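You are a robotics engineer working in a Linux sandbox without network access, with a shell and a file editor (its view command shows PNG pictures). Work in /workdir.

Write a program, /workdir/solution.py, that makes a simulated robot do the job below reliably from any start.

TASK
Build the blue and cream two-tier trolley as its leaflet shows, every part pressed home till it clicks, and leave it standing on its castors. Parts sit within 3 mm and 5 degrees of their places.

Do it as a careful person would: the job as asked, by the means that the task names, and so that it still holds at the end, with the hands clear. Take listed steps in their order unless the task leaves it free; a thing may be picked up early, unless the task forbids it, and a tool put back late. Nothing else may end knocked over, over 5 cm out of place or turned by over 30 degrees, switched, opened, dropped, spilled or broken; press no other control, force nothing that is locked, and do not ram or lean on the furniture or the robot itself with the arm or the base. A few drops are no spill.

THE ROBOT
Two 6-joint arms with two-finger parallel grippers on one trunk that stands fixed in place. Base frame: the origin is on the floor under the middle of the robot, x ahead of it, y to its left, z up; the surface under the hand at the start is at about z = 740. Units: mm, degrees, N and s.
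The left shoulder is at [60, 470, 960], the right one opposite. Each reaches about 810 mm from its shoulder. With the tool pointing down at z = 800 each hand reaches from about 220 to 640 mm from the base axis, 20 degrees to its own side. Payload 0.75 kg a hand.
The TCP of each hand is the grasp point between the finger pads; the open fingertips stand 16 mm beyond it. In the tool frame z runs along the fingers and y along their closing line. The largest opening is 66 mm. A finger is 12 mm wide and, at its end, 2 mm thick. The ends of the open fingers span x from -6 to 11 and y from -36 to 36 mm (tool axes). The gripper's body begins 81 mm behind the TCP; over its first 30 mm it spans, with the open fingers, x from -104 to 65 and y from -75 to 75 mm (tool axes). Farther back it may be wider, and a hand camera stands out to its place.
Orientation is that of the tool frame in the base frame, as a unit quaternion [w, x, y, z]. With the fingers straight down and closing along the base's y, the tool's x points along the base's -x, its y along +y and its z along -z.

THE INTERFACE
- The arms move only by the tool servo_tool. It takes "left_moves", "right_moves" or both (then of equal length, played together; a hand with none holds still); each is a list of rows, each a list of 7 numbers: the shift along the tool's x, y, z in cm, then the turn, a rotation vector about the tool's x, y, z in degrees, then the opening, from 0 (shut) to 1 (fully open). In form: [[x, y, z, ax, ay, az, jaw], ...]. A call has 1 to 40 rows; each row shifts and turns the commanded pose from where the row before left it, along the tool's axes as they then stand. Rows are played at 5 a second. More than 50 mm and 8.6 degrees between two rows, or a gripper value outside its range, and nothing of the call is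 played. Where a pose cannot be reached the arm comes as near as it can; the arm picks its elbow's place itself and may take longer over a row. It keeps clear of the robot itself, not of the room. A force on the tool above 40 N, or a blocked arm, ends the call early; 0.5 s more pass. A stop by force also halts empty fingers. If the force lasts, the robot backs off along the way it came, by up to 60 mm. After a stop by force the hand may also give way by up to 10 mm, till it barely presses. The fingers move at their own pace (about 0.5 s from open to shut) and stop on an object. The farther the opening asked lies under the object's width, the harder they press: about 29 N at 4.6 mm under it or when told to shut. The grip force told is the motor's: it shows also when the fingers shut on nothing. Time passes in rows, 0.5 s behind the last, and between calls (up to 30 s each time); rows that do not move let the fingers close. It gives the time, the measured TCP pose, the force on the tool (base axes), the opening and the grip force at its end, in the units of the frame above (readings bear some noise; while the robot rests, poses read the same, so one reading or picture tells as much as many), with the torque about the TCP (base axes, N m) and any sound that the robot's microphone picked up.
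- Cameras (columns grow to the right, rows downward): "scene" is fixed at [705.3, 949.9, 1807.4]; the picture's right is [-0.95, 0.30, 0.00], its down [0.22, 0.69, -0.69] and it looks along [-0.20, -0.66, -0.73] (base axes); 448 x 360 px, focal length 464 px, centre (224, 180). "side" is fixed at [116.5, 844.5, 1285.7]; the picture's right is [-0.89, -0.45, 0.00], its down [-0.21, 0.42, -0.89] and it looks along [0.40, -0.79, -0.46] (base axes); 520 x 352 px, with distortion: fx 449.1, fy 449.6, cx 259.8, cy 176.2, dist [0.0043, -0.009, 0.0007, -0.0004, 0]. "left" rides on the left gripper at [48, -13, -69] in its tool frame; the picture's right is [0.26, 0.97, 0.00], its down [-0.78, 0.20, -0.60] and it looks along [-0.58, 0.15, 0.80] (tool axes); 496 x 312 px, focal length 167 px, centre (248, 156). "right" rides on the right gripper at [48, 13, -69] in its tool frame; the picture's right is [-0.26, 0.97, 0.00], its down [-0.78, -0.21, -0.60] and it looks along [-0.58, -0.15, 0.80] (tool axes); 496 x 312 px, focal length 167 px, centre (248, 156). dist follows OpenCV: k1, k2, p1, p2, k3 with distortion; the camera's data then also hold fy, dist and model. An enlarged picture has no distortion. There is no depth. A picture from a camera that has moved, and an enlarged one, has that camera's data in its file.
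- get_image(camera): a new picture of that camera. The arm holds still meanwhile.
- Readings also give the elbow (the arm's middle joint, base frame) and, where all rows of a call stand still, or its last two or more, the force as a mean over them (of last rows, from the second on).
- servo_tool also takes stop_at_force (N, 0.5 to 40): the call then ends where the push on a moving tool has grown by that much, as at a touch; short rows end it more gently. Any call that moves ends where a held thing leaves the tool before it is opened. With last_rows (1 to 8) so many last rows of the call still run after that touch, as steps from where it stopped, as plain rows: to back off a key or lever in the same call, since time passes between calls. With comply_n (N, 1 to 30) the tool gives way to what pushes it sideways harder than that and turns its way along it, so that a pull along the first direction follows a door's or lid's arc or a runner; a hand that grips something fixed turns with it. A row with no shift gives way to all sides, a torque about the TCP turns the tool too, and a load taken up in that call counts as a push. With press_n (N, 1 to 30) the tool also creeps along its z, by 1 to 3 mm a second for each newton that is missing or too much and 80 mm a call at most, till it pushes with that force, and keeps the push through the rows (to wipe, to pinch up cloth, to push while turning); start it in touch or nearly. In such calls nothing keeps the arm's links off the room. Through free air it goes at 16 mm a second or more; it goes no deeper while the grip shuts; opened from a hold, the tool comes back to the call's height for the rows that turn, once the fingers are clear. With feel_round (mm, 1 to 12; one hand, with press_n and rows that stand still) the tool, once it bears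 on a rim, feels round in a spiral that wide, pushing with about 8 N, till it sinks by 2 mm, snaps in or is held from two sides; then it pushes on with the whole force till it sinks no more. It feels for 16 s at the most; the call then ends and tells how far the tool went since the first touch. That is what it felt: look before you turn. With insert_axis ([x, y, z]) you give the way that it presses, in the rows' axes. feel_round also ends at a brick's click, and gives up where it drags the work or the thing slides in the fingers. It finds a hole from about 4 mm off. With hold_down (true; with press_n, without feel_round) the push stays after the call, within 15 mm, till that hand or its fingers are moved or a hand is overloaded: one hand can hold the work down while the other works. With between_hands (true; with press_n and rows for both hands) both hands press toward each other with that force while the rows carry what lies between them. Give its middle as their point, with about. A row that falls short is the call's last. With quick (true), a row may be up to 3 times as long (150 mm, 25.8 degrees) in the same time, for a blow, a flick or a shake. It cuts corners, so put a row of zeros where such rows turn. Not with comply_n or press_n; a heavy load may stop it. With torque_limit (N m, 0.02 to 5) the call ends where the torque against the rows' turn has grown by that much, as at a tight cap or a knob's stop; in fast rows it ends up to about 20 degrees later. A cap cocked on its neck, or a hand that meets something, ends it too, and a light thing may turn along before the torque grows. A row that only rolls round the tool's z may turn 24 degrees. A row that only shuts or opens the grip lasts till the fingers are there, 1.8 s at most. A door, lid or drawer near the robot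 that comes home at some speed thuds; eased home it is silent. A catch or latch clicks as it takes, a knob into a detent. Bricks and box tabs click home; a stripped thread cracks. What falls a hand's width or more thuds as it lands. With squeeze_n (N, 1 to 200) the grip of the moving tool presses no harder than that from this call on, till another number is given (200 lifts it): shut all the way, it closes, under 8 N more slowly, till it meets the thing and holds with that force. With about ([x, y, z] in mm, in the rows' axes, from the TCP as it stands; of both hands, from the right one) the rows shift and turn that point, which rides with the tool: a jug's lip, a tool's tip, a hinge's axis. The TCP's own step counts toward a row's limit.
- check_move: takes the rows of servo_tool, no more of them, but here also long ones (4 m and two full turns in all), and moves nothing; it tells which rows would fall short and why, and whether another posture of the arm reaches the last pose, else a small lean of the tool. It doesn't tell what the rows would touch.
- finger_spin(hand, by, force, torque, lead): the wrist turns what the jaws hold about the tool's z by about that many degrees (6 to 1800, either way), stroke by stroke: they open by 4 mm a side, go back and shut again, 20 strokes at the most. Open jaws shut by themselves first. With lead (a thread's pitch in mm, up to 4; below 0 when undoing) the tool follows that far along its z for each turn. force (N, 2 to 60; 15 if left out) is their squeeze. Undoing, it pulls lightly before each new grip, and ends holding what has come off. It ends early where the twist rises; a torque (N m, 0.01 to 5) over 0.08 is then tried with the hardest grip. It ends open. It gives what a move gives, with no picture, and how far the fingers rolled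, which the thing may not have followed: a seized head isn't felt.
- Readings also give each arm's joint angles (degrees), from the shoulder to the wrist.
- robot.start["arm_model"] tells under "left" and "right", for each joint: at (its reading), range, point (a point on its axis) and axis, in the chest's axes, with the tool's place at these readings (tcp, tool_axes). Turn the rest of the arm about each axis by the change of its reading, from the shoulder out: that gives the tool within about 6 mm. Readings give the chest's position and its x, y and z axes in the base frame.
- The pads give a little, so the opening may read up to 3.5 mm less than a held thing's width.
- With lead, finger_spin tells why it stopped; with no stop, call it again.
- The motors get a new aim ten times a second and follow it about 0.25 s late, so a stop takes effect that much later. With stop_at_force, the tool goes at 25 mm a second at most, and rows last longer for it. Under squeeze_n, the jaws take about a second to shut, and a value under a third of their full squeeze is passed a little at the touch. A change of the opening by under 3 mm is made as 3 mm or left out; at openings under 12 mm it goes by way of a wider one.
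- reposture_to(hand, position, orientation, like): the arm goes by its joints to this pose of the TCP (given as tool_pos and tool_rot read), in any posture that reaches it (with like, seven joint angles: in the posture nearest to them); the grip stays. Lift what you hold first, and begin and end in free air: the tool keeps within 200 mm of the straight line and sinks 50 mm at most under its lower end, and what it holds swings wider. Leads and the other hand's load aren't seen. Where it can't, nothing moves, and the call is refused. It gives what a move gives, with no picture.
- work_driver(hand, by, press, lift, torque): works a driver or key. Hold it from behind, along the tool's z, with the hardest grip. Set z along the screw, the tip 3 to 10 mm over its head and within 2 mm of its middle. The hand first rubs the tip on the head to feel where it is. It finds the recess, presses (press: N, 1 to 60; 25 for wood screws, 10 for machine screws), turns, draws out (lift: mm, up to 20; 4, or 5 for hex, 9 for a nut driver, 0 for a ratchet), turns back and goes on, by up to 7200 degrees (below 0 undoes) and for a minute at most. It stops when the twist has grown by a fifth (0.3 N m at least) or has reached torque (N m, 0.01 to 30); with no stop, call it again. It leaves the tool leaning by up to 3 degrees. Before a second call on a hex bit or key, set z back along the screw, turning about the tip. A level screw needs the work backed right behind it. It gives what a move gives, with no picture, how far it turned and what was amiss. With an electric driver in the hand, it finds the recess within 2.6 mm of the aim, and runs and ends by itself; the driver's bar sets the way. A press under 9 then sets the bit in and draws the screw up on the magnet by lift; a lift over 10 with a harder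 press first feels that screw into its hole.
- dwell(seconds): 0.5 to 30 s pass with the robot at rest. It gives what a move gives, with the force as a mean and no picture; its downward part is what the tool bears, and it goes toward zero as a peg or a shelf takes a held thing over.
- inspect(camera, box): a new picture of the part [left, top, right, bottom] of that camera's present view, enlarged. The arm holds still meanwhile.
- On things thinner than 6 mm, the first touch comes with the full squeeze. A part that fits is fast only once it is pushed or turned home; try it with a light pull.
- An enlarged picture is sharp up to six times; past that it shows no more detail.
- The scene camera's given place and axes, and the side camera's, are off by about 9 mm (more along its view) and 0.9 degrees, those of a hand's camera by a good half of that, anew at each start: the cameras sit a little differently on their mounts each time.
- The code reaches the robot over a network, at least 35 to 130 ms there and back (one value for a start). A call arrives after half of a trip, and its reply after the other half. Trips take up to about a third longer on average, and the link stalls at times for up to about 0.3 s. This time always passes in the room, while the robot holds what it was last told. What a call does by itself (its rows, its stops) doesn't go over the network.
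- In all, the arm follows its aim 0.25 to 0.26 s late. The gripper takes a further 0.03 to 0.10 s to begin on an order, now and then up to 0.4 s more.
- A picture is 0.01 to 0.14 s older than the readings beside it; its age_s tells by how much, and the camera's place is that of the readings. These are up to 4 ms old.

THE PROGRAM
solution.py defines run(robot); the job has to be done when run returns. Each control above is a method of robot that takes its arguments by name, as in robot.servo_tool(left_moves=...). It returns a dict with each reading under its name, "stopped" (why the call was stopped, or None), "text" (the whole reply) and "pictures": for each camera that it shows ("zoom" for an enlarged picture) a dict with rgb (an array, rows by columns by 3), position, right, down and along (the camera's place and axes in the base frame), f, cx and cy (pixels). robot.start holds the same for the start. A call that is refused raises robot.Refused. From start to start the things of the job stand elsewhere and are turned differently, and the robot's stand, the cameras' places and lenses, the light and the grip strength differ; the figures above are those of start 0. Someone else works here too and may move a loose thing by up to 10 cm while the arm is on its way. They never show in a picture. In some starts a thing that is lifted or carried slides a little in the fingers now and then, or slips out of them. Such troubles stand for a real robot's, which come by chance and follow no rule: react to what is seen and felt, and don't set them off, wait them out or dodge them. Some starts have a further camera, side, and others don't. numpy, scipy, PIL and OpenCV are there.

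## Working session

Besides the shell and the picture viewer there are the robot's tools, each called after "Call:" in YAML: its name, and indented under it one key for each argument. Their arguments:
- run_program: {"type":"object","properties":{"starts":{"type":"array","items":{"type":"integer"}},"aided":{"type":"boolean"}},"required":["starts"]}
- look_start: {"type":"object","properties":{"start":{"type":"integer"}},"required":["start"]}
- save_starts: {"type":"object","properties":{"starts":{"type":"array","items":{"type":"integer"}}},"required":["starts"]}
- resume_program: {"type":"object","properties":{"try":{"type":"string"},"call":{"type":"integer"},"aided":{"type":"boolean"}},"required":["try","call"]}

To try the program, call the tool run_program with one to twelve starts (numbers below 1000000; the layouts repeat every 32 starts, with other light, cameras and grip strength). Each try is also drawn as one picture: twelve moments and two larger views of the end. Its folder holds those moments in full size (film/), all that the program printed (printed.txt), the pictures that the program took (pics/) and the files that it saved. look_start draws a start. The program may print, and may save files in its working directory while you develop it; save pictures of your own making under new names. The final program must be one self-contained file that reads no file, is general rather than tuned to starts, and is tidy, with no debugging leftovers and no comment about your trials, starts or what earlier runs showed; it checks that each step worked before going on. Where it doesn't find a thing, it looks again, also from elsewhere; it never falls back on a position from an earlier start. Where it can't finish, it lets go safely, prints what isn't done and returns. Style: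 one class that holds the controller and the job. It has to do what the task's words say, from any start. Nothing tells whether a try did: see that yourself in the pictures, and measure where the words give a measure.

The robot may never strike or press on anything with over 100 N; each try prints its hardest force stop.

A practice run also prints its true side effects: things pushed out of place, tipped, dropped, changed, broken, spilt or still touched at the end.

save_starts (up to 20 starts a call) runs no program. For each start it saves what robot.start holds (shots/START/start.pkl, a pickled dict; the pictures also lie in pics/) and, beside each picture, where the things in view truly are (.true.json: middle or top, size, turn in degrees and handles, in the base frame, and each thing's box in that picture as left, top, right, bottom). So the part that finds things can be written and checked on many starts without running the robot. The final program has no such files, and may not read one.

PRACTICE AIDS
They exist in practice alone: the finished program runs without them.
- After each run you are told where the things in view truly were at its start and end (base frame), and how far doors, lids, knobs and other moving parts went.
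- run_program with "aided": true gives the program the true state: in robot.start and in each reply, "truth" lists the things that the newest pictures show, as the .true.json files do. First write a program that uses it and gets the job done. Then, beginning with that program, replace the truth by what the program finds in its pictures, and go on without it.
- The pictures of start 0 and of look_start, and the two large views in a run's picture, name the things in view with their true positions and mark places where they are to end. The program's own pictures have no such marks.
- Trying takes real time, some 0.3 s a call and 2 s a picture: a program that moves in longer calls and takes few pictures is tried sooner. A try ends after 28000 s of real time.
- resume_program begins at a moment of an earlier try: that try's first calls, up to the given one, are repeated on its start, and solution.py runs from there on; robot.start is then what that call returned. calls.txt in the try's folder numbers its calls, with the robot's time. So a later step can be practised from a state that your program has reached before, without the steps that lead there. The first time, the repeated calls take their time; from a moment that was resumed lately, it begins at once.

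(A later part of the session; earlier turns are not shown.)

```bash
cd /workdir && sed -n 555,568p runs/059_start65/calls.txt; cat tmp/pl.py; ./py tmp/pl.py 059_start65 557 566; grep -n "lay\|relays" src/30_parts.py src/10_math.py | head; sed -n '/^def lowering/,/^def /p' src/30_parts.py; grep -n "LYING\|^LOADS\|^HOLDS" -A4 src/30_parts.py | head -60
```

```text
555 752.8 s servo_tool
556 754.0 s servo_tool
557 755.2 s servo_tool
558 757.5 s servo_tool
559 758.7 s reposture_to
560 761.2 s reposture_to
561 762.1 s reposture_to
562 762.7 s servo_tool
563 763.5 s reposture_to
564 766.7 s servo_tool
565 767.8 s servo_tool
566 770.0 s servo_tool
567 772.3 s reposture_to
568 774.2 s reposture_to
import sys
from devb import *
run,a,b=sys.argv[1],int(sys.argv[2]),int(sys.argv[3])
D=pickle.load(open('runs/'+run+'/log.pkl','rb')); s,L=load(run)
for n,tag,h,q0,c0,cs,q1,sense in D['plays']:
    if a<=n<=b:
        exp=q0+(cs[-1]-command_for(q1,sense))-(c0-command_for(q0,sense)) if c0 is not None else q0
        T=s.forward(h,q1)
        print(n,tag,h[0],len(cs),'tip',place(T,PAD).round(1),'q',q1.round(1),'resid',(cs[-1]-command_for(q1,sense)).round(2))
558 glide/lift l 12 tip [297.8 212.9 798.9] q [-47.   16.3 119.8  -0.6  42.5 -83.7] resid [-0.11 -0.17  0.01 -0.11 -0.02 -0.16]
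562 glide/settle l 10 tip [ 290.5 -106.5  800.7] q [-62.7  47.9  67.  -27.2  42.8  57. ] resid [ 0.37  3.24 -0.25 -1.42 -2.61  1.95]
564 lay_down/shift_part l 18 tip [ 286.5 -150.8  748.1] q [-65.1  62.1  49.3 -24.5  44.9  51.7] resid [-0.12 -0.2   0.4   0.   -0.3  -0.06]
566 glide/let_go l 10 tip [ 287.2 -128.4  785.4] q [-64.   53.3  59.5 -25.8  44.1  54. ] resid [ 0.08 -0.04 -0.34  0.37  0.2  -0.28]
src/30_parts.py:173:    dx, dy, seen = (cv2.remap(layer, pixels.reshape(len(points), -1, 2), None, cv2.INTER_LINEAR).reshape(*points.shape[:-1], -1)
src/30_parts.py:174:                    for layer in (cv2.Sobel(image, -1, 1, 0), cv2.Sobel(image, -1, 0, 1), np.float32(~view.covered)))
src/30_parts.py:230:    play, held, found = grip @ frame(about(1, pivot), np.outer(deeper, Z)) @ inv(grip), (inv(T) @ grip)[2, 3], []
src/30_parts.py:233:        scores = (contrast(view, start, "tube", play @ start, 1) - 0.2).sum(1)
src/30_parts.py:234:        found.append((scores.max() - abs(slide) / 15, slide, play[scores.argmax()] @ start))
src/30_parts.py:240:    angles, play = np.arange(-180, 180, 10), shift(grid(*[(-1, 0, 1)] * 3).T)
src/30_parts.py:241:    scores = [np.hstack([contrast(view, T, "castor", play @ T, 0.7) for view in views]).mean(1).max()
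src/30_parts.py:273:    plane, reach, play = shift([*point[:2], TABLE + 12]), 48, 24
src/30_parts.py:277:        image, seen = rectify(evidence, plane, (reach + play, reach + play), 1)
src/30_parts.py:290:        return top, shift([at[0] - play, at[1] - play, 0]) @ T
def lowering(hold, inside):
    """Ways, in poses of a held part, that lay it down at the origin, and their costs."""
    if hold == "wheel":
        pitch = np.arange(-45, 46, 15)
        path = np.array([[-30, 0, 70], [-30, 0, 41], [-10, 0, 30], [7, 0, 20], [15, 0, 17.3]])
        return shift(path) @ turn(1, pitch)[:, None], pitch ** 2 / 80
    if hold in ("lump", "disc"):
        return shift(np.add.outer(DROPS, [50, 15, 2.5])[..., None] * Z), 20 * DROPS
    lying = about(1, 90) @ about(2, -heading(inside[2, :3]))
    turns = {"stem": [about(1, 59), about(1, 75)], "cap": about(1, np.array([90, 80, 100, 65, 115])),
             "tube": [lying], "hood": [about(2, 90) @ about(0, 45), about(2, -90) @ about(0, -45)]}[hold]
    index, drop = grid(range(len(turns)), DROPS)
    T = frame(np.array(turns)[index.astype(int)]) @ shift(-MIDDLE[KINDS[hold]])
    lift = drop - place(T, np.vstack(SHAPES[KINDS[hold]]))[..., 2].min(1)
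    return shift(np.add.outer(lift, [50, 15, 1.5])[..., None] * Z) @ T[:, None], 5 * index + 20 * drop


def near_socket(hand):
309:HOLDS = {  # the opening for each hold, and the widths that it may read
310-    "wheel": (36, 17, 38), "disc": (44, 17, 40), "stem": (24, 9, 16), "hood": (50, 28.2, 32.6), "cap": (27, 14.5, 19.5), "tube": (26, 5.5, 14),
311-    "wall": (24, 0.7, 5), "lump": (33, 9, 28), "fitted castor": (50, 19.5, 25)}
312-KINDS = {"wheel": "castor", "disc": "castor", "stem": "castor", "hood": "castor", "cap": "cap", "lump": "cap", "tube": "tube"}
313:LOADS = {  # spheres (x, y, z, radius) that cover what a hand carries
314-    "wheel": [[0, 0, 0, 39]], "disc": [[-9, 0, 12, 29]], "castor": [[5, 0, 28, 28]],
315-    "cap": [[0, 0, 12, 14]], "lump": [[0, 0, 9, 15]],
316-    "tube": [[0, 0, z, 11] for z in range(6, 180, 14)],
317-    "wall": grid(np.linspace(-136, 136, 9), np.linspace(-75, 75, 5), [17], [27]).T}
318:LYING = {"castor": (25, -31, -15), "cap": (22, 25, 0), "tube": (95, 10, -35)}  # half length; a grip's pitch and place
319-DROPS = np.array([0, 4, 8, 16, 32])  # from how high a part may be let go
320-SEAT = {"castor": 15, "cap": 9, "tube": 16}
321-FIRM_HOOK = np.array([  # a peg's way into a socket: ahead, up, its lean, and the force
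322-    [-4, 9, 16, 0], [-4, 4, 16, 0], [-4, 1, 16, 1], [-4, -0.5, 16, 3], [-1, -1, 16, 4], [2, -1.5, 16, 4],
```

```bash
cd /workdir && grep -H -B3 -A3 "left the tool\|thud" runs/05[3-9]_start*/notes.txt | grep -v "TEXT \['stopped" | cut -c6-170 | head -120
```

```text
053_start2/notes.txt-[228 t296 v48] handed 29.7 [-0.21 -0.51 -0.6 ] [-0.26 -0.23 -0.02]
053_start2/notes.txt-[234 t305 v49] tray blue 144 [489.94  17.78 773.92] [ 0. -0. -1.] 91.0
053_start2/notes.txt-[235 t307 v49] insert castor 3 0 11.11 [ 46.35  38.46  84.51  -4.44  55.58 136.9 ]
053_start2/notes.txt:[236 t307 v49] STOPPED reposture_to stopped (right hand): the held thing left the tool; the commanded pose is now the measured one
053_start2/notes.txt:[236 t307 v49] TEXT ['heard: thud', 'stopped (right hand): the held thing left the tool; the commanded pose is now the measured one']
053_start2/notes.txt-[236 t310 v49] TROUBLE the right hand lost its load or met something
053_start2/notes.txt-[244 t321 v50] tray blue 144 [490.05  17.55 773.97] [-0. -0. -1.] 91.02
053_start2/notes.txt-[273 t352 v58] thing [ 523.37 -170.73  750.  ] 1488 67.14

055_start33/notes.txt-[571 t793 v101] handed 31.4 [ 0.5  -0.84  0.63] [ 0.03  0.12 -0.09]
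055_start33/notes.txt-[577 t802 v102] tray blue 105 [493.67  63.72 773.76] [ 0.  0. -1.] 91.39
055_start33/notes.txt-[578 t804 v102] insert castor 2 23 27.76 [ 28.52  59.64  48.11  29.3   54.81 126.12]
055_start33/notes.txt:[579 t804 v102] STOPPED reposture_to stopped (right hand): the held thing left the tool; the commanded pose is now the measured one
055_start33/notes.txt:[579 t804 v102] TEXT ['heard: thud', 'stopped (right hand): the held thing left the tool; the commanded pose is now the measured one']
055_start33/notes.txt-[579 t807 v102] TROUBLE the right hand lost its load or met something
055_start33/notes.txt-[587 t818 v103] tray blue 138 [493.99  63.88 773.79] [-0.  0. -1.] 91.41
055_start33/notes.txt-[616 t849 v111] thing [606.15 -92.67 750.  ] 756 56.38

055_start33/notes.txt-[1136 t1664 v172] REFUSED reposture_to it found no way there; nothing moved [ 14.78 -25.73   0.   103.92   0.1   84.92  -0.26]
055_start33/notes.txt-[1136 t1664 v172] REFUSED reposture_to it found no way there; nothing moved [ 25.39  -8.08   0.   116.84 -20.76  29.08  16.14]
055_start33/notes.txt-[1142 t1672 v173] tray blue 125 [465.83   5.79 777.64] [-0. -0.  1.] 89.6
055_start33/notes.txt:[1144 t1674 v173] TEXT ['heard: thud']
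055_start33/notes.txt-[1157 t1695 v175] watch tube 2 0.47 [  5.3   -0.3  -11.49] [-0.   1.5  0. ]
055_start33/notes.txt-[1158 t1697 v175] TROUBLE slipped
055_start33/notes.txt-[1160 t1700 v175] TROUBLE there is no free place on the table

055_start41/notes.txt-[1589 t2514 v232] REFUSED reposture_to it found no way there; nothing moved [ 39.28  -2.91   0.   110.97  26.81  23.87 -17.34]
055_start41/notes.txt-[1595 t2522 v233] tray blue 122 [477.51 -75.56 777.51] [ 0. -0.  1.] 94.73
055_start41/notes.txt-[1596 t2525 v233] REFUSED reposture_to it found no way there; nothing moved [ 47.01  31.09   0.   131.08 -16.09 -72.11  -1.07]
055_start41/notes.txt:[1598 t2527 v233] TEXT ['heard: thud']
055_start41/notes.txt-[1598 t2530 v233] TROUBLE the left hand lost its load or met something
055_start41/notes.txt-[1605 t2542 v234] tray blue 122 [477.6  -75.47 777.67] [ 0. -0.  1.] 94.79
055_start41/notes.txt-[1639 t2583 v243] tray blue 135 [477.81 -75.32 777.87] [ 0. -0.  1.] 94.76

056_start36/notes.txt-[980 t1350 v188] TROUBLE the fingers missed the wheel
056_start36/notes.txt-[987 t1362 v189] tray blue 122 [487.89   0.98 773.96] [ 0.  0. -1.] 90.42
056_start36/notes.txt-[991 t1368 v190] tray cream 127 [ 505.21 -364.95  742.28] [ 0. -0.  1.] 68.31
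056_start36/notes.txt:[993 t1370 v190] TEXT ['heard: thud']
056_start36/notes.txt:[994 t1371 v190] TEXT ['heard: thud']
056_start36/notes.txt-[1019 t1398 v198] tube 0.82 [572. 354. 762.] 8
056_start36/notes.txt-[1019 t1398 v198] tube 0.79 [554. 442. 762.] 8
056_start36/notes.txt-[1019 t1398 v198] tube 0.77 [570. 400. 762.] 8

059_start65/notes.txt-[557 t755 v107] took wheel [22.6]
059_start65/notes.txt-[557 t755 v107] lift [0, 0, 0]
059_start65/notes.txt-[558 t758 v107] lay [ 289.  -130.   746.2] -100.0 206.06 [-65.25  61.89  49.69 -24.49  44.59  51.64]
059_start65/notes.txt:[562 t762 v107] STOPPED servo_tool stopped in row 1 (left hand): the held thing left the tool; the commanded pose is now the measured one
059_start65/notes.txt:[563 t763 v107] TEXT ['heard: thud']
059_start65/notes.txt-[586 t792 v113] examine castor True 1.76 [396.27 293.88 754.75] [-0.68  0.52  0.52] [-0.61 -0.79 -0.  ]
059_start65/notes.txt-[586 t792 v113] grasps [396.27 293.88 754.75] right [('left', 'wheel', 27), ('left', 'stem', 6)]
059_start65/notes.txt-[590 t796 v114] last look castor 0.89 0.96 27.83 [-27.48  38.03  96.74  -1.02  64.2    1.78]

059_start71/notes.txt-[410 t558 v81] took cap [16.6]
059_start71/notes.txt-[410 t558 v81] lift [0, 0, 0]
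059_start71/notes.txt-[411 t560 v81] lay [433.  340.  746.2] -80.0 -43.11 [ -26.89   37.11   98.66   15.7    57.06 -139.13]
059_start71/notes.txt:[413 t562 v81] STOPPED reposture_to stopped (left hand): the held thing left the tool; the commanded pose is now the measured one
059_start71/notes.txt:[413 t562 v81] TEXT ['heard: thud', 'stopped (left hand): the held thing left the tool; the commanded pose is now the measured one']
059_start71/notes.txt-[413 t564 v81] TROUBLE the left hand lost its load or met something
059_start71/notes.txt-[421 t575 v82] tray blue 140 [486.93  14.35 773.91] [-0. -0. -1.] 90.26
059_start71/notes.txt-[425 t580 v83] tray cream 102 [ 484.33 -305.14  742.07] [ 0.   -0.01  1.  ] -4.0
```

```bash
cd /workdir && cat sims.sh; wc -l tmp/sim*.py; cat tmp/sim.py
```

```text
export OMP_NUM_THREADS=1; cd /workdir; (./py tmp/sim.py 0 1 2 3 4 5 6 7 8 9 > tmp/s1.txt 2>&1 &  ./py tmp/sim.py 10 11 12 13 14 15 16 17 18 19 > tmp/s2.txt 2>&1; wait); cat tmp/s1.txt tmp/s2.txt | cut -c1-200
121 tmp/sim.py
# offline ideal-robot harness: python3 tmp/sim.py [-v] layouts...
import sys; sys.path.insert(0,'/workdir')
from devb import *
import main,json,glob
V='-v' in sys.argv
LEAF={0:(150,0),1:(144,-48),2:(125,-15),4:(158,22),5:(160,48),6:(150,3),13:(150,-12),19:(148,20)}
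def truth(n):
    L={}
    for f in glob.glob('/workdir/shots/%d/pics/*.true.json'%n):
        for t in json.load(open(f))['things']: L[(t['name'],tuple(np.round(t['centre'],0)))]=t
    return list(L.values())
main.agreement=lambda *a:1
main.find_pattern=lambda *a:None
main.track=lambda v,T,k,p:(T,1)
main.track_tube=lambda v,T,g:(T,1)
main.support=lambda *a:1
main.slipped=lambda v,T,g:(0,T)
main.swivel=lambda *a:0
main.find_pattern=lambda v,g:Record(T=g,points=[0]*99,lead=5)
main.print=lambda *a:0
class Sim(TrolleyBuilder):
    def __init__(s,n):
        class R: start=pickle.load(open('/workdir/shots/0/start.pkl','rb')); Refused=KeyError
        super().__init__(R); s.n=n; s.q={h:s.home(h) for h in HANDS}; s.log=[]; s.moves=0
    def note(s,*a):
        l=' '.join(str(round(float(x),1) if isinstance(x,(float,np.floating)) else x.round().astype(int) if isinstance(x,np.ndarray) else x) for x in a); s.log.append(l)
        if V and a[0] not in('took','last look','watch','handed','hooked','depths','CLICK','taker'): print('   ',l)
    def mark(s,*a): pass
    def survey(s):
        L=truth(s.n); get=lambda n:[t for t in L if t['name']==n]
        x0,y0,_=get('blue trolley tray')[0]['centre']; s.set_tray('blue',frame(about(2,90)@about(0,180),[x0,y0,774]))
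        t=get('cream trolley tray')[0]; s.set_tray('cream',frame(about(2,t['yaw']),[*t['centre'][:2],740]))
        dx,dy=LEAF.get(s.n,(135,0)); s.solids['leaflet']=box(shift([x0+dx,y0+dy,740])@turn(1,22)@shift([100,0,150]),[200,445,380])
        for name,p in(('cap strip',(x0-180,y0-40)),('castor block',(x0-155,y0+310))): z=BLOCKS[name][1]; s.solids[name]=box(frame(about(2,90),[*p,740+z[2]/2]),z)
        s.world=[]
        for t in get('blue castor'):
            try: T=castor_truth(L,np.array(t['centre'])); assert norm(place(T,Z*9)-t['centre'])<3
            except Exception: T=frame(about(2,t['yaw']+90)@about(1,59),t['centre'])@shift(-Z*9)
            s.register('castor',place(T,MIDDLE['castor']),T)
        for t in get('blue end cap'): T=frame(about(2,t['yaw']+90)@about(1,90),t['centre'])@shift(-Z*11); s.register('cap',place(T,MIDDLE['cap']),T)
        tubes=[frame(about(2,(t['yaw']+180)%180-90)@about(1,90),t['centre'])@shift(-Z*90) for t in get('cream tube')]
        s.find_tubes=lambda *a:[]; s.list_tubes(tubes)
        s.spots=flat(grid(np.arange(x0-250+35,620,10),np.arange(-400,y0+460,10)).T,TABLE)
        s.site=s.choose_site(); s.count={k:sum(p.kind==k for p in s.parts.values()) for k in SHAPES}
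    def joints(s,h): return s.q[h]
    def width(s,h): a=s.arms[h]; return a.opening or (np.mean(HOLDS[a.hold][1:]) if a.hold else 0)
    def swing(s,h,q): s.q[h]=q; return True
    def call(s,*a,**k): return True
    def follow(s,paths,*a,**k):
        for h,P in paths.items():
            for T in P:
                q=s.inverse(h,T); s.expect(not np.isnan(q).any(),'out of reach in '+sys._getframe(2).f_code.co_name)
                if np.abs(q-s.q[h]).max()>40: s.note('JUMP',sys._getframe(1).f_code.co_name,sys._getframe(2).f_code.co_name,h,s.q[h],q)
                s.q[h]=q
        return True
    def settle(s,h,T,*a,**k): return s.glide({h:T})
    def push(s,*a,**k): s.snaps+=1; return True
    def picture(s,h,*a,**k): return Record(T=s.pose(h)@s.arms[h].eye)
    def covered(s,*a): pass
    def read(s,v,*a): return v
    def scan(s,*a): return []
    def find_blue_things(s,*a): pass
    def measure(s,name,hand):
        p=s.parts[name]; s.expect(s.look_round(3,hand,p.point,160,120,ignore=[name]),'no view of part %s'%p.point); return name
    def find_tube(s): return min(s.loose('tube'),key=lambda n:norm(s.parts[n].point-s.trays['blue'][:3,3]))
    def let_go(s,hands,back=45):
        if hands in HANDS and s.arms[hands].inside is not None: s.left=s.pose(hands)@s.arms[hands].inside; s.left_hold=s.arms[hands].hold
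        super().let_go(hands,back)
    def register(s,kind,point,T=None):
        if T is None:
            s.moves+=1; yaw=heading(s.left[:3,2])
            if kind=='cap': T=frame(about(2,yaw)@about(1,90),[*point[:2],749.1])@shift(-MIDDLE[kind])
            else:
                yaw=float([l for l in s.log if l.startswith('lay')][-1].split(']')[1].split()[0]); T=frame(about(2,yaw)@about(1,59))@shift(-MIDDLE[kind]); T=shift([*point[:2],740-place(T,np.vstack(SHAPES[kind]))[:,2].min()])@T
        return super().register(kind,point,T)
    def persist(s,step,*a): s.step=(step.__name__,*a); step(*a); return True
if __name__=='__main__':
  for n in [int(a) for a in sys.argv[1:] if a!='-v'] or range(20):
    s=Sim(n); t0=time.time()
    try: s.build(); r='ok'
    except (RuntimeError,ValueError) as e: r='FAIL %s %s | %s'%(s.step,e,s.log[-1][:90] if s.log else '')
    print(n,r,'moves',s.moves,'stuck',sum(l.startswith('grasps') and l.endswith('[]') for l in s.log),'jumps',sum('JUMP' in l for l in s.log),'%.0fs'%(time.time()-t0),flush=True)
def why(s,hand,q,opening=None,load=None,ignore=()):
    "the tightest (gap, solid, sphere index, pose index) of postures q"
    c,r=s.body(hand,np.atleast_2d(q),opening,load); out=[]
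    S=dict(s.solids); S['table']=box(shift([500,0,TABLE-503]),[3000,3000,1000])
    for n,b in S.items():
        if n not in ignore: d=box_distance(b,c)-r; i=np.unravel_index(d.argmin(),d.shape); out.append((round(d.min(),1),n,int(i[1]),int(i[0])))
    if 'arm' not in ignore:
        o,z=s.body(OTHER[hand],s.joints(OTHER[hand])); d=norm(c[:,:,None]-o)-z-r[:,None]-25; out.append((round(d.min(),1),'arm'))
    return [(float(a),*b) for a,*b in sorted(out)[:2]]
class Why(Sim):
    def plan(s,hand,ways,cost=0,margin=0,**room):
        w=super().plan(hand,ways,cost,margin,**room)
        if w is None:
            arm=s.arms[hand]; q=np.concatenate([unchain(inv(arm.base)@ways,f)-arm.offsets for f in(1,-1)])
            c=np.tile(cost+np.zeros(len(ways)),2)+strain(q).max(1); ok=np.isfinite(c); ok2=ok&~(np.abs(q-np.roll(q,1,1))[:,1:]>50).any((1,2))
            g=np.array([s.room(hand,x,**room).min() for x in q[ok2][:600]])
            s.whys.append((sys._getframe(1).f_code.co_name,hand,'n',len(q),'reach',int((~np.isnan(q).any((1,2))).sum()),'strain',int(ok.sum()),int(ok2.sum()),len(g) and why(s,hand,q[ok2][g.argmax()],**room)))
        return w
    def route(s,hand,start,goal):
        try: return super().route(hand,start,goal)
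        except RuntimeError: s.whys.append(('route',sys._getframe(2).f_code.co_name,s.joints(hand).round(),why(s,hand,s.joints(hand)),goal.round(),why(s,hand,goal))); raise
def explain(n,k=1):
    s=Why(n); s.whys=[]
    try: s.build(); print(n,'ok')
    except (RuntimeError,ValueError) as e:
        print(n,s.step,e,'site',s.site is not None and s.site[:2,3])
        for w in s.whys[-k:]: print('    ',*w)
    return s
def plan_view(s,k=.5):
    im=np.full((int(620*k),int(1300*k),3),255,np.uint8); uv=lambda p:np.c_[(620-p[:,1])*k,(800-p[:,0])*k].astype(np.int32)
    for n,b in s.solids.items():
        if n in HANDS or n=='platform': continue
        c=corners(b); 
        if n=='leaflet': c=place(b.T,[[-100,y*b.half[1],z] for y in(1,-1) for z in(-150,-140)])
        col=(200,0,0) if n.startswith('blue') else (0,0,255) if n in s.parts and s.parts[n].kind=='cap' else (0,140,0) if n in s.parts and s.parts[n].kind=='castor' else (90,90,90)
        cv2.polylines(im,[cv2.convexHull(uv(c))],True,col,1)
    if s.site is not None: cv2.polylines(im,[cv2.convexHull(uv(corners(tray_box(s.site))))],True,(255,0,255),1)
    for h in HANDS: cv2.circle(im,tuple(uv(s.arms[h].shoulder[None])[0].tolist()),int(650*k),(200,200,200),1)
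    cv2.putText(im,str(getattr(s,'n','')),(5,20),0,.6,(0,0,0)); return im
```

```bash
cd /workdir && cat src/30_parts.py
```

```text
def level(T, height):
    """The pose of a tray that lies flat at that height, either way up."""
    return frame(about(2, heading(T[:3, 0])) @ about(0, 180 * (T[2, 2] < 0)), [*T[:2, 3], height])


# ---------------------------------------------------------------- the small parts
# A part's frame lies at the end that goes into a socket, z along the part. A castor's wheel
# trails toward x and turns about y. Shapes are lists of convex pieces.

def lathe(*profile, arc=(0, 345), n=24):
    circle = about(2, np.linspace(*arc, n))[:, :2, 0]
    return np.vstack([flat(radius * circle, z) for radius, z in profile])


AXLE = np.array([8.5, 0, 36.3])
WHEEL = frame(np.c_[X, Z, -Y], AXLE)
TUBE_LENGTH, TUBE_PITCH, TUBE_HEIGHTS = 180.0, 45.0, (22.0, 6.2)
END_FOR_END = shift(Z * TUBE_LENGTH) @ turn(0, 180)
SHAPES = {
    "castor": [lathe((5.4, 0), (6.2, 1.2), (6.2, 15)), lathe((7.85, 15), (7.85, 18)), lathe((6.9, 18), (6.9, 32)),
               place(WHEEL, lathe((13, -11.9), (13.8, -11), (13.8, 11), (13, 11.9))),
               place(WHEEL, lathe((16.1, -10.5), (16.1, 10.5), arc=(-177, -10), n=12))],
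    "cap": [lathe((5.4, 0), (6.2, 1.2), (6.2, 9)), lathe((9.1, 9), (9.1, 17.5), (7, 22))],
    "tube": [lathe((6.2, 0), (6.2, TUBE_LENGTH))]}
MIDDLE = {"castor": np.array([5, 0, 28.0]), "cap": np.array([0, 0, 14.0]), "tube": Z * TUBE_LENGTH / 2}
RESTS = {  # the ways in which a part comes to lie, the usual one first
    "castor": [about(1, pitch) for pitch in (59, -91, 0, 15, 35)] + [about(0, 90), about(0, -90)],
    "cap": [about(1, 90), np.eye(3), about(1, 180)]}
BLOCKS = {"cap strip": (50, (200, 44, 14)), "castor block": (60, (236, 56, 22))}  # hole pitch, size
FAINT = 0.3  # the sharpness of an edge that is barely to be seen
TRAY_BLUE = np.array([0.70, 1, 1.22])
FINGER = ((18, -4, 11, 4), (-30, -20, 21, 24), (-50, -26, 33, 31), (-75, -32, 33, 38))  # z, x range, thickness
CALIBRATION_VIEWS = (  # yaw, tilt and roll of the left tool, and the camera's distance
    (0, 0, 0, 230), (10, 25, -30, 260), (-30, 30, 40, 210), (-45, 45, 0, 300), (-50, 80, 25, 260),
    (-85, 70, -50, 250), (-80, 25, 20, 200), (-140, 10, 0, 240), (-100, -15, 0, 170), (-60, 0, 60, 280),
    (-40, 15, -70, 170), (-10, 50, 60, 220))


def part_box(kind, T):
    points = np.vstack(SHAPES[kind])
    return box(T @ shift((points.min(0) + points.max(0)) / 2), np.ptp(points, axis=0) - 2)


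def corners(solid, margin=0):
    return place(solid.T, grid((1, -1), (1, -1), (1, -1)).T * (solid.half + margin))


def paint(image, pixels, value=1):
    """Fills the convex hull of the pixels."""
    hull = cv2.convexHull(np.round((np.clip(pixels, -4000, 4000) - 0.5) * 8).astype(np.int32))
    cv2.fillConvexPoly(image, hull, value, shift=3)


def hues(rgb, blur=0.8):
    """Red over green and green over blue, as logarithms, and the brightness."""
    light = np.log(cv2.GaussianBlur(rgb.astype(np.float32), (0, 0), blur) + 4)
    return light[..., 0] - light[..., 1], light[..., 1] - light[..., 2], np.exp(light[..., 1])


def blueness(rgb):
    """From -1 on wood, paper and cream plastic to 1 on blue plastic."""
    red, green, _ = hues(rgb)
    return np.clip(-(red + green + 0.12) / 0.12, -1, 1)


def partness(rgb):
    """Like blueness, but it takes in the castors' dark grey hubs and cuts edges in their middle."""
    r, g, b = cv2.split(cv2.GaussianBlur(rgb.astype(np.float32), (0, 0), 0.9))
    share = np.interp(r, [60, 110], [0.82, 1.05]).astype(np.float32)
    return np.clip((b - share * r - 2) / (0.1 * r + 4), -1, 1)


def creamness(rgb, wood=0.115):
    """From -1 on wood and blue plastic to 1 on cream plastic."""
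    red, green, light = hues(rgb)
    return np.clip(np.minimum((wood - red) / 0.06, np.maximum((green - 0.07) / 0.06, (light - 235) / 10)), -1, 1)


def bar(length, width, yaw, reach, at=(0, 0)):
    """A square picture, reach pixels from middle to edge, of a turned rectangle."""
    u, v = np.meshgrid(*[np.arange(-reach, reach + 1)] * 2)
    p = np.stack([u, v], -1) @ about(2, yaw)[:2, :2] - at
    return np.clip(np.array([length, width]) / 2 + 0.5 - np.abs(p), 0, 1).prod(-1).astype(np.float32)


def best_turns(image, kernel, yaws):
    """The best response of a turned kernel at each pixel, and the yaw that gives it."""
    responses = np.array([cv2.filter2D(image, -1, kernel(yaw), borderType=cv2.BORDER_CONSTANT) for yaw in yaws])
    return responses.max(0), np.asarray(yaws)[responses.argmax(0)]


def edge_points(evidence, covered):
    """Points, finer than a pixel, where the evidence changes its sign."""
    contours, _ = cv2.findContours((evidence > 0).astype(np.uint8), cv2.RETR_LIST, cv2.CHAIN_APPROX_NONE)
    u, v = np.vstack([c[::3, 0] for c in contours if len(c) > 60] + [np.zeros((0, 2), int)]).T
    blocked = cv2.dilate(np.pad(covered[1:-1, 1:-1], 1, constant_values=True).astype(np.uint8), np.ones((7, 7)))
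    u, v = u[blocked[v, u] == 0], v[blocked[v, u] == 0]
    slope = np.c_[cv2.Sobel(evidence, -1, 1, 0)[v, u], cv2.Sobel(evidence, -1, 0, 1)[v, u]] / 8
    steep = norm(slope)[:, None] + 1e-6
    return np.c_[u, v] + 0.5 - slope / steep * np.clip(evidence[v, u, None] / steep, 0, 1)


def outline_distance(view, T, shape, pixels):
    """How far the pixels lie outside the outline of a shape, in mm at the shape."""
    distances = []
    for piece in shape:
        hull = cv2.convexHull(project(view, place(T, piece)).astype(np.float32))[:, 0].astype(float)
        edges = np.roll(hull, -1, 0) - hull
        long = norm(edges) > 0.05
        normals = unit(edges[long]) @ [[0, -1], [1, 0]]
        distances.append((pixels @ normals.T - (hull[long] * normals).sum(1)).max(1))
    return np.min(distances, 0) * place(inv(view.T), place(T, shape[-1].mean(0)))[2] / view.f


def fit_outline(views, T, kind, prior, reach=(3, 2, 1.2, 0.8)):
    """Moves a part, from T, until its outline lies on the edges in the views.

    The prior weighs turns about and shifts along the part's own axes.
    """
    def pose(x):
        return T @ shift(MIDDLE[kind]) @ twist(x) @ shift(-MIDDLE[kind])

    x = np.zeros(6)
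    for limit in reach:
        near = [v.edges[np.abs(outline_distance(v, pose(x), SHAPES[kind], v.edges)) < 1.5 * limit] for v in views]
        x = fit(lambda x: np.concatenate([outline_distance(v, pose(x), SHAPES[kind], p) for v, p in zip(views, near)]),
                x, prior, [limit, limit], step=0.05)
    return pose(x)


def agreement(views, T, kind):
    """The mean evidence inside the outline of a part, over the views."""
    total, area = 0.0, 1.0
    for view in views:
        inside = np.zeros(view.evidence.shape, np.uint8)
        for piece in SHAPES[kind]:
            paint(inside, project(view, place(T, piece)))
        total += view.evidence[(inside > 0) & ~view.covered].sum()
        area += ((inside > 0) & ~view.covered).sum()
    return total / area


def contour(view, T, kind):
    """Points of a part, in its own axes, that make its outline in a view, and the outline's normals there."""
    points, normals = [], []
    for piece in SHAPES[kind]:
        ends = piece[cv2.convexHull(project(view, place(T, piece)).astype(np.float32), returnPoints=False)[:, 0]]
        for a, b in zip(ends, np.roll(ends, -1, 0)):
            points += list(np.linspace(a, b, int(norm(b - a) / 2) + 1, endpoint=False))
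            normal = unit(np.diff(project(view, place(T, [a, b])), axis=0)[0]) @ [[0, -1], [1, 0]]
            normals += [normal] * (len(points) - len(normals))
    pixels = project(view, place(T, points))
    u, v = np.clip(pixels, 0, np.array(view.covered.shape[::-1]) - 1).astype(int).T
    seen = (outline_distance(view, T, SHAPES[kind], pixels) > -0.2) & ~view.covered[v, u] & (norm(pixels - np.c_[u, v]) < 2)
    return np.array(points)[seen], np.array(normals)[seen]


def support(views, T, kind):
    """The share of a part's outline that runs along edges in the views."""
    near = [False]
    for view in views:
        pixels = project(view, place(T, contour(view, T, kind)[0]))
        near += list(cKDTree(view.edges).query(pixels)[0] * norm(T[:3, 3] - view.T[:3, 3]) / view.f < 1.5)
    return np.mean(near)


def sharpness(view, points, normals, blur):
    """For rows of points: how much each looks like an edge with that normal in the picture, and how much like clutter."""
    sigma = blur * view.f / norm(points[len(points) // 2].reshape(-1, 3).mean(0) - view.T[:3, 3])
    r, g, b = cv2.split(cv2.GaussianBlur(np.log(view.rgb + 10, dtype=np.float32), (0, 0), sigma) * np.float32(sigma / 8))
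    image, pixels = cv2.merge([g, 3 * (r - g), 3 * (g - b)]), (project(view, points) - 0.5).astype(np.float32)
    dx, dy, seen = (cv2.remap(layer, pixels.reshape(len(points), -1, 2), None, cv2.INTER_LINEAR).reshape(*points.shape[:-1], -1)
                    for layer in (cv2.Sobel(image, -1, 1, 0), cv2.Sobel(image, -1, 0, 1), np.float32(~view.covered)))
    across, along = (norm(dx * n[..., :1] + dy * n[..., 1:]) for n in (normals, normals @ [[0, -1], [1, 0]]))
    return (np.where(seen[..., 0] > 0.5, np.maximum(across - 1.5 * along, 0) / (across + 0.03), FAINT),
            np.where(seen[..., 0] > 0.5, along / (along + 0.03), FAINT / 2))


def contrast(view, T, kind, poses, blur):
    """For each of the poses, which lie near T: how sharply the picture changes across the part's outline."""
    points, normals = contour(view, T, kind)
    return sharpness(view, place(poses, points), normals, blur)[0] if len(points) else np.zeros((len(poses), 1))


def track(views, T, kind, plane):
    """Finds a part that may have slid or pivoted from T in the x-z plane of a frame of its own; with a score."""
    for blur, step, counts in ((0.7, 1, (11, 0, 11, 4)), (0.4, 0.5, (3, 3, 3, 2)), (0.25, 0.2, (2, 2, 2, 2))):
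        x, y, z, pivot = step * grid(*(range(-n, n + 1) for n in counts))
        poses = T @ plane @ frame(about(1, 3 * pivot), np.c_[x, y, z]) @ inv(plane)
        score = np.hstack([contrast(view, T, kind, poses, blur) for view in views]).mean(1)
        best = np.argmax(score - (x ** 2 + z ** 2 + 4 * pivot ** 2 + 20 * y ** 2) / 4000)
        T = poses[best]
    return T, score[best]


def track_tube(views, T, grip):
    """Finds the low end of a tube that may have moved a little from T in fingers at the pose grip; with a score.

    First comes the axis, with sharp edges beside it and no clutter between them, and then the end along it.
    """
    def facing(view):
        sight = T[:3, 3] - view.T[:3, 3]
        across = unit(np.cross(T[:3, 2], sight))
        normal = unit(np.diff(project(view, T[:3, 3] + np.outer([0, 1], across)), axis=0)[0])
        return across, np.cross(across, T[:3, 2]) * np.sign(sight @ T[:3, 2]), normal

    held, poses = (inv(T) @ grip)[2, 3], T @ turn(2, heading((inv(T) @ grip)[:3, 1]) - 90)
    top, tip, aside = grid(range(-3, 4), np.arange(-12, 12.1, 0.5), np.arange(-2.5, 2.6, 0.5))
    poses = poses @ frame(about(1, np.degrees((top - tip) / held)), np.c_[tip, aside, 0 * tip])
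    axes, score = place(poses, np.outer(np.linspace(6, max(held, 40), 24), Z)), -top ** 2 / 300 - tip ** 2 / 3000 - aside ** 2 / 150
    for view in views:
        across, _, normal = facing(view)
        edge, clutter = sharpness(view, axes[:, :, None] + np.outer([-6.1, 6.1, -4.5, -2, 2, 4.5], across), normal, 0.35)
        score += (edge[..., :2].mean((1, 2)) - clutter[..., 2:].mean((1, 2))) / len(views)
    T, ends = poses[score.argmax()], np.arange(30, -30.1, -0.5)
    axis, total = place(T, np.outer(ends, Z))[:, None], -(ends / 25) ** 2
    for view in views:
        across, away, normal = facing(view)
        rim = 6.1 * about(2, np.linspace(30, 150, 9))[:, :2, 0] @ [across, away]
        normals = unit(np.gradient(project(view, T[:3, 3] + rim), axis=0)) @ [[0, -1], [1, 0]]
        total += np.cumsum(sharpness(view, axis + np.outer([-6.1, 6.1], across), normal, 0.35)[0].mean(1) - FAINT) / 2
        total += 18 * sharpness(view, axis + rim, normals, 0.35)[0].mean(1)
    return T @ shift(Z * ends[total.argmax()]), score.max() + FAINT / 2


def slipped(view, T, grip):
    """How far a tube has slid from T through fingers at the pose grip, and its pose then."""
    deeper, pivot = grid((-3, -1.5, 0, 1.5, 3), range(-55, 56))
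    play, held, found = grip @ frame(about(1, pivot), np.outer(deeper, Z)) @ inv(grip), (inv(T) @ grip)[2, 3], []
    for slide in (s for s in range(-180, 181, 10) if 0 < held - s < TUBE_LENGTH):
        start = T @ shift(Z * slide)
        scores = (contrast(view, start, "tube", play @ start, 1) - 0.2).sum(1)
        found.append((scores.max() - abs(slide) / 15, slide, play[scores.argmax()] @ start))
    return max(found, key=lambda option: option[0])[1:]


def swivel(views, seat):
    """The angle by which a fitted castor is turned from the pose seat."""
    angles, play = np.arange(-180, 180, 10), shift(grid(*[(-1, 0, 1)] * 3).T)
    scores = [np.hstack([contrast(view, T, "castor", play @ T, 0.7) for view in views]).mean(1).max()
              for T in seat @ turn(2, angles)]
    return angles[np.argmax(scores + 0.03 * (np.abs(angles) < 25))]


def find_rod(points, worth, random):
    """The pose of a tube along the line that gathers most worth among the points; or None."""
    def gathered(middle, axis):
        along = (points - middle) @ axis
        return (norm(points - middle) ** 2 - along ** 2 < 8 ** 2) & (np.abs(along) < 0.6 * TUBE_LENGTH)

    pairs = points[random.integers(len(points), size=(3000, 2))] if len(points) > 100 else []
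    lines = [((a + b) / 2, unit(b - a)) for a, b in pairs if 90 < norm(b - a) < TUBE_LENGTH][:200]
    if not lines:
        return None
    middle, axis = max(lines, key=lambda line: worth[gathered(*line)].sum())
    for _ in range(4):
        near = gathered(middle, axis)
        middle = np.average(points[near], 0, worth[near])
        axis = np.linalg.eigh(np.cov(points[near].T, aweights=worth[near]))[1][:, 2]
        along = (points[near] - middle) @ axis
        middle = middle + axis * np.percentile(along, [2, 98]).mean()
    if len(np.unique(along // 5)) * 5 < 0.55 * TUBE_LENGTH:
        return None
    for height in TABLE + np.array(TUBE_HEIGHTS):
        if abs(middle[2] - height) < 4 and abs(axis[2]) < 0.07:
            middle[2], axis[2] = height, 0
    return upright(np.cross(Z, axis), middle) @ turn(1, np.degrees(np.arccos(axis[2]))) @ shift(-MIDDLE["tube"])


def match_part(views, kind, point):
    """The pose in which a part best explains the evidence near a point of the table, and how well; or None."""
    plane, reach, play = shift([*point[:2], TABLE + 12]), 48, 24
    maps = []
    for view in views:
        evidence = Record(**{**vars(view), "rgb": np.where(view.covered, 0, view.evidence).astype(np.float32)})
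        image, seen = rectify(evidence, plane, (reach + play, reach + play), 1)
        maps.append(image * seen)

    def match(R):
        T, score = frame(R) @ shift(-MIDDLE[kind]), 0
        T = shift([*point[:2], TABLE - place(T, np.vstack(SHAPES[kind]))[:, 2].min()]) @ T
        for view, image in zip(views, maps):
            shadow, eye = np.zeros((2 * reach, 2 * reach), np.float32), view.T[:3, 3] - plane[:3, 3]
            for piece in SHAPES[kind]:
                rays = place(T, piece) - view.T[:3, 3]
                paint(shadow, (eye - rays * eye[2] / rays[:, 2:])[:, :2] + reach + 0.5)
            score = score + cv2.matchTemplate(image, shadow, cv2.TM_CCORR) / len(views)
        _, top, _, at = cv2.minMaxLoc(score)
        return top, shift([at[0] - play, at[1] - play, 0]) @ T

    matches = [(*max(map(match, about(2, np.arange(0, 360, 10)) @ rest), key=lambda found: found[0]), 0.1 * (i > 0))
               for i, rest in enumerate(RESTS[kind])]
    matches.sort(key=lambda found: -found[0])
    fits = []
    for area, resting, rarity in matches[:3]:
        if area > max(100, 0.75 * matches[0][0]):
            T = fit_outline(views, resting, kind, [0.03] * 3 + [0.1] * 3)
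            inside, outline = agreement(views, T, kind), support(views, T, kind)
            merit = outline + (inside + area / matches[0][0]) / 2 - rarity - abs(slope(T) - slope(resting)) / 200
            fits.append(Record(kind=kind, T=T, point=place(T, MIDDLE[kind]), area=area, merit=merit,
                               sure=inside > 0.5 and outline > 0.6))
    return max(fits, key=lambda found: found.merit, default=None)


# ---------------------------------------------------------------- ways to hold things

PAD = np.array([3.5, 0, 16])  # the middle of the fingertips' edge, in the tool's axes
HOLDS = {  # the opening for each hold, and the widths that it may read
    "wheel": (36, 17, 38), "disc": (44, 17, 40), "stem": (24, 9, 16), "hood": (50, 28.2, 32.6), "cap": (27, 14.5, 19.5), "tube": (26, 5.5, 14),
    "wall": (24, 0.7, 5), "lump": (33, 9, 28), "fitted castor": (50, 19.5, 25)}
KINDS = {"wheel": "castor", "disc": "castor", "stem": "castor", "hood": "castor", "cap": "cap", "lump": "cap", "tube": "tube"}
LOADS = {  # spheres (x, y, z, radius) that cover what a hand carries
    "wheel": [[0, 0, 0, 39]], "disc": [[-9, 0, 12, 29]], "castor": [[5, 0, 28, 28]],
    "cap": [[0, 0, 12, 14]], "lump": [[0, 0, 9, 15]],
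    "tube": [[0, 0, z, 11] for z in range(6, 180, 14)],
    "wall": grid(np.linspace(-136, 136, 9), np.linspace(-75, 75, 5), [17], [27]).T}
LYING = {"castor": (25, -31, -15), "cap": (22, 25, 0), "tube": (95, 10, -35)}  # half length; a grip's pitch and place
DROPS = np.array([0, 4, 8, 16, 32])  # from how high a part may be let go
SEAT = {"castor": 15, "cap": 9, "tube": 16}
FIRM_HOOK = np.array([  # a peg's way into a socket: ahead, up, its lean, and the force
    [-4, 9, 16, 0], [-4, 4, 16, 0], [-4, 1, 16, 1], [-4, -0.5, 16, 3], [-1, -1, 16, 4], [2, -1.5, 16, 4],
    [5, -2, 16, 4], [7, -2, 16, 4], [7, -2.5, 12, 4], [6, -3, 8, 4], [5, -4, 4, 4], [4, -5, 0, 4], [3, -7, 0, 4]])
LIGHT_HOOK = np.array([  # the same for a trolley that rolls away
    [-3, 10, 24, 0], [-3, 6, 24, 0], [-3, 3, 24, 0], [-3, 0.5, 24, 0], [-2, -1, 24, 0], [0, -1.5, 24, 0],
    [2, -2, 24, 0], [3, -2, 24, 0], [3, -3, 19, 0], [3, -4, 14, 0], [2.5, -5, 9, 0], [2, -6, 4, 0], [1.5, -8, 0, 0]])
CAP_HOOK = np.array([
    [-3, 10, 22, 0], [-3, 6, 22, 0], [-3, 3, 22, 0], [-3, 0.5, 22, 1], [-2, -1, 22, 2], [0, -1.5, 22, 2.5], [2, -2, 22, 2.5],
    [3, -2, 22, 2.5], [3, -3, 17, 2.5], [3, -4, 12, 2.5], [3, -5, 8, 2.5], [3, -6, 4, 2.5], [3, -8, 0, 2.5]])
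TRAY_LANDING = np.array([[1.5, -6.5, 3, 0], [1, -7, 2, 0], [0.5, -7.5, 1, 0], [0, -8, 0, 0], [0, -11, 0, 0]])
TUBE_TOP = TRAY[2] - SEAT["tube"] + TUBE_LENGTH  # above the blue tray's underside
STOREY = TUBE_TOP - 15
FITTED = {  # the tray that takes each kind of part, and the height and size of a box round the fitted part
    "castor": ("blue", -18, [44, 44, 35]), "tube": ("blue", 105, [16, 16, 182]), "cap": ("cream", 40, [18, 18, 13])}
HOOKS = {"castor": FIRM_HOOK, "tube": LIGHT_HOOK, "cap": CAP_HOOK}
PUSHES = {"castor": (9, 16, 22, 27), "tube": (9, 14, 18, 22), "cap": (9, 13, 17), "tray": (9, 14, 18, 22)}
YAWS = np.arange(0, 360, 15)


def upright(across, origin):
    """The frame with z up whose y lies along a level direction."""
    return frame(about(2, heading(across) - 90), origin)


def fingers(pitch, flip, tips):
    """The tool pitched about y, with the middle of its fingertips at a point."""
    return frame(about(1, pitch) @ pointing(flip, 0), tips) @ shift(-PAD)


def slope(T):
    return np.degrees(np.arcsin(np.clip(T[2, 2], -1, 1)))


def tube_grips(along, pitch, flip, depth):
    """Tool poses, in a tube's axes, that come from its x side and lean toward its upper end."""
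    return shift(np.multiply.outer(along, Z)) @ turn(1, 90) @ fingers(-pitch, flip, -np.multiply.outer(depth, Z))


def grasps(hold, T):
    """Tool poses that take a lying castor or cap by a hold, their costs, and the part's pose in the tool.

    A castor that is held by its wheel swings freely; its pose is then that of its axle, with z along the tool.
    A part that is taken anyhow, as a lump or disc, has the pose of the table under it.
    """
    if hold == "wheel":
        pitch, flip, yaw, roll = grid(range(-50, 51, 10), (0, 180), (0, -12, 12, -24, 24), (0, -8, 8, -16, 16))
        grip = fingers(0, flip, -10 * Z)
        poses = upright(T[:3, 1], place(T, AXLE)) @ turn(2, yaw) @ turn(0, roll) @ turn(1, pitch) @ grip
        return poses, np.abs(yaw) + 1.5 * np.abs(roll) + pitch ** 2 / 80, inv(grip)
    if hold == "tube":
        end, along, pitch, flip, roll = grid((0, 1), (50, 57, 64, 75), (0, 10, 20, 30), (0, 180), (0, -15, 15))
        lying = (upright(np.cross(Z, T[:3, 2]), T[:3, 3]) @ turn(1, 90 - slope(T)) @ turn(2, 180)
                 @ np.array([np.eye(4), END_FOR_END])[end.astype(int)])
        height = lying[:, 2, 3] + along * lying[:, 2, 2] - TABLE
        depth = np.minimum(height - 1.5 - pitch / 10 - np.abs(roll) / 5, 9)
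        grips = tube_grips(along, pitch, flip, depth)
        poses = lying @ turn(2, roll) @ grips
        return poses, along / 2 + np.abs(roll) - pitch + 12 * (9 - depth), inv(grips)
    if hold in ("lump", "disc"):
        centre, yaws = (MIDDLE["cap"], range(-90, 90, 10)) if hold == "lump" else (AXLE, range(-45, 46, 15))
        yaw, pitch, flip, roll = grid(yaws, range(-55, 56, 5), (0, 180), (0, -10, 10, -20, 20))
        lying, height = upright(np.cross(Z, T[:3, :3] @ centre), place(T, centre)), place(T, centre)[2] - TABLE
        depth = min(height - 2, 10) - np.abs(pitch) / 12 - np.abs(roll) * HOLDS[hold][0] / 125
        poses = lying @ turn(2, yaw) @ turn(0, roll) @ fingers(pitch, flip, -np.outer(depth, Z))
        cost = 60 + 30 * np.abs(np.sin(np.radians(2 * yaw))) + np.abs(yaw) / 6 + np.abs(pitch) / 3 + 2 * np.abs(roll)
        return poses, np.where(depth > 0, cost, np.inf), inv(poses) @ lying @ shift(-Z * height)
    pitch, flip, yaw, roll = grid(range(-45, 51, 5), (0, 180), (0, -6, 6), (0, -6, 6))
    lean, tilt = np.radians(pitch + slope(T)), np.radians(pitch)
    if hold == "stem":
        along = 13.5 - 6.5 / np.cos(lean) - 4.8 * np.maximum(np.tan(lean), 0)
        cost = np.where(np.abs(pitch + slope(T) + 5) < 21, (pitch + slope(T)) ** 2 / 20, np.inf)
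    else:
        along, cost = 10.7 + 6 * np.cos(tilt), 0 * pitch
    points = place(T, np.outer(along, Z))
    depth = np.minimum(points[:, 2] - TABLE - 1.2 - 6 * np.abs(np.sin(tilt)) - np.abs(roll) / 4, 6)
    sideways = -depth * np.tan(tilt) * (hold == "stem")
    grip = fingers(pitch, flip, np.c_[sideways, 0 * depth, -depth])
    poses = upright(np.cross(Z, T[:3, 2]), points) @ turn(2, yaw) @ turn(0, roll) @ grip
    cost = cost + 2 * np.abs(yaw) + 2 * np.abs(roll) + np.where(depth < 1.5, np.inf, 0)
    return poses, cost, inv(grip) @ turn(1, 90 - slope(T)) @ shift(-np.outer(along, Z))


def lowering(hold, inside):
    """Ways, in poses of a held part, that lay it down at the origin, and their costs."""
    if hold == "wheel":
        pitch = np.arange(-45, 46, 15)
        path = np.array([[-30, 0, 70], [-30, 0, 41], [-10, 0, 30], [7, 0, 20], [15, 0, 17.3]])
        return shift(path) @ turn(1, pitch)[:, None], pitch ** 2 / 80
    if hold in ("lump", "disc"):
        return shift(np.add.outer(DROPS, [50, 15, 2.5])[..., None] * Z), 20 * DROPS
    lying = about(1, 90) @ about(2, -heading(inside[2, :3]))
    turns = {"stem": [about(1, 59), about(1, 75)], "cap": about(1, np.array([90, 80, 100, 65, 115])),
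             "tube": [lying], "hood": [about(2, 90) @ about(0, 45), about(2, -90) @ about(0, -45)]}[hold]
    index, drop = grid(range(len(turns)), DROPS)
    T = frame(np.array(turns)[index.astype(int)]) @ shift(-MIDDLE[KINDS[hold]])
    lift = drop - place(T, np.vstack(SHAPES[KINDS[hold]]))[..., 2].min(1)
    return shift(np.add.outer(lift, [50, 15, 1.5])[..., None] * Z) @ T[:, None], 5 * index + 20 * drop


def near_socket(hand):
    """The socket of the upturned tray that lies nearest to a hand."""
    return SOCKETS[1 if hand == "left" else 3]


def wall_grips(x, y, pitch, flip):
    """Tool poses, in a tray's axes, that pinch the wall at (x, y) from the open side."""
    return frame(about(2, np.where(np.abs(y) < WALLS[1], 90, 0)), np.stack([x, y, 0 * x], -1)) @ fingers(pitch, flip, Z * 12)


def long_wall_grips():
    """Wall grips at the middle of a tray's long side, and their costs."""
    pitch, flip = grid(range(-40, 41, 5), (0, 180))
    return wall_grips(-11 * np.tan(np.radians(pitch)), 0 * pitch + WALLS[1], pitch, flip), np.abs(pitch) / 3


HOOD_GRIPS = np.array([shift([8.3, 0, 30]) @ turn(0, lean) @ turn(2, flip) @ fingers(0, 0, -Z * 7)
                       for lean, flip in product((0, 15, -15, 30, -30), (90, -90))])


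def approach(poses, back=(55, 20, 0)):
    """Ways that lead along the tool to the poses."""
    return poses[..., None, :, :] @ shift(-np.outer(back, Z))
```

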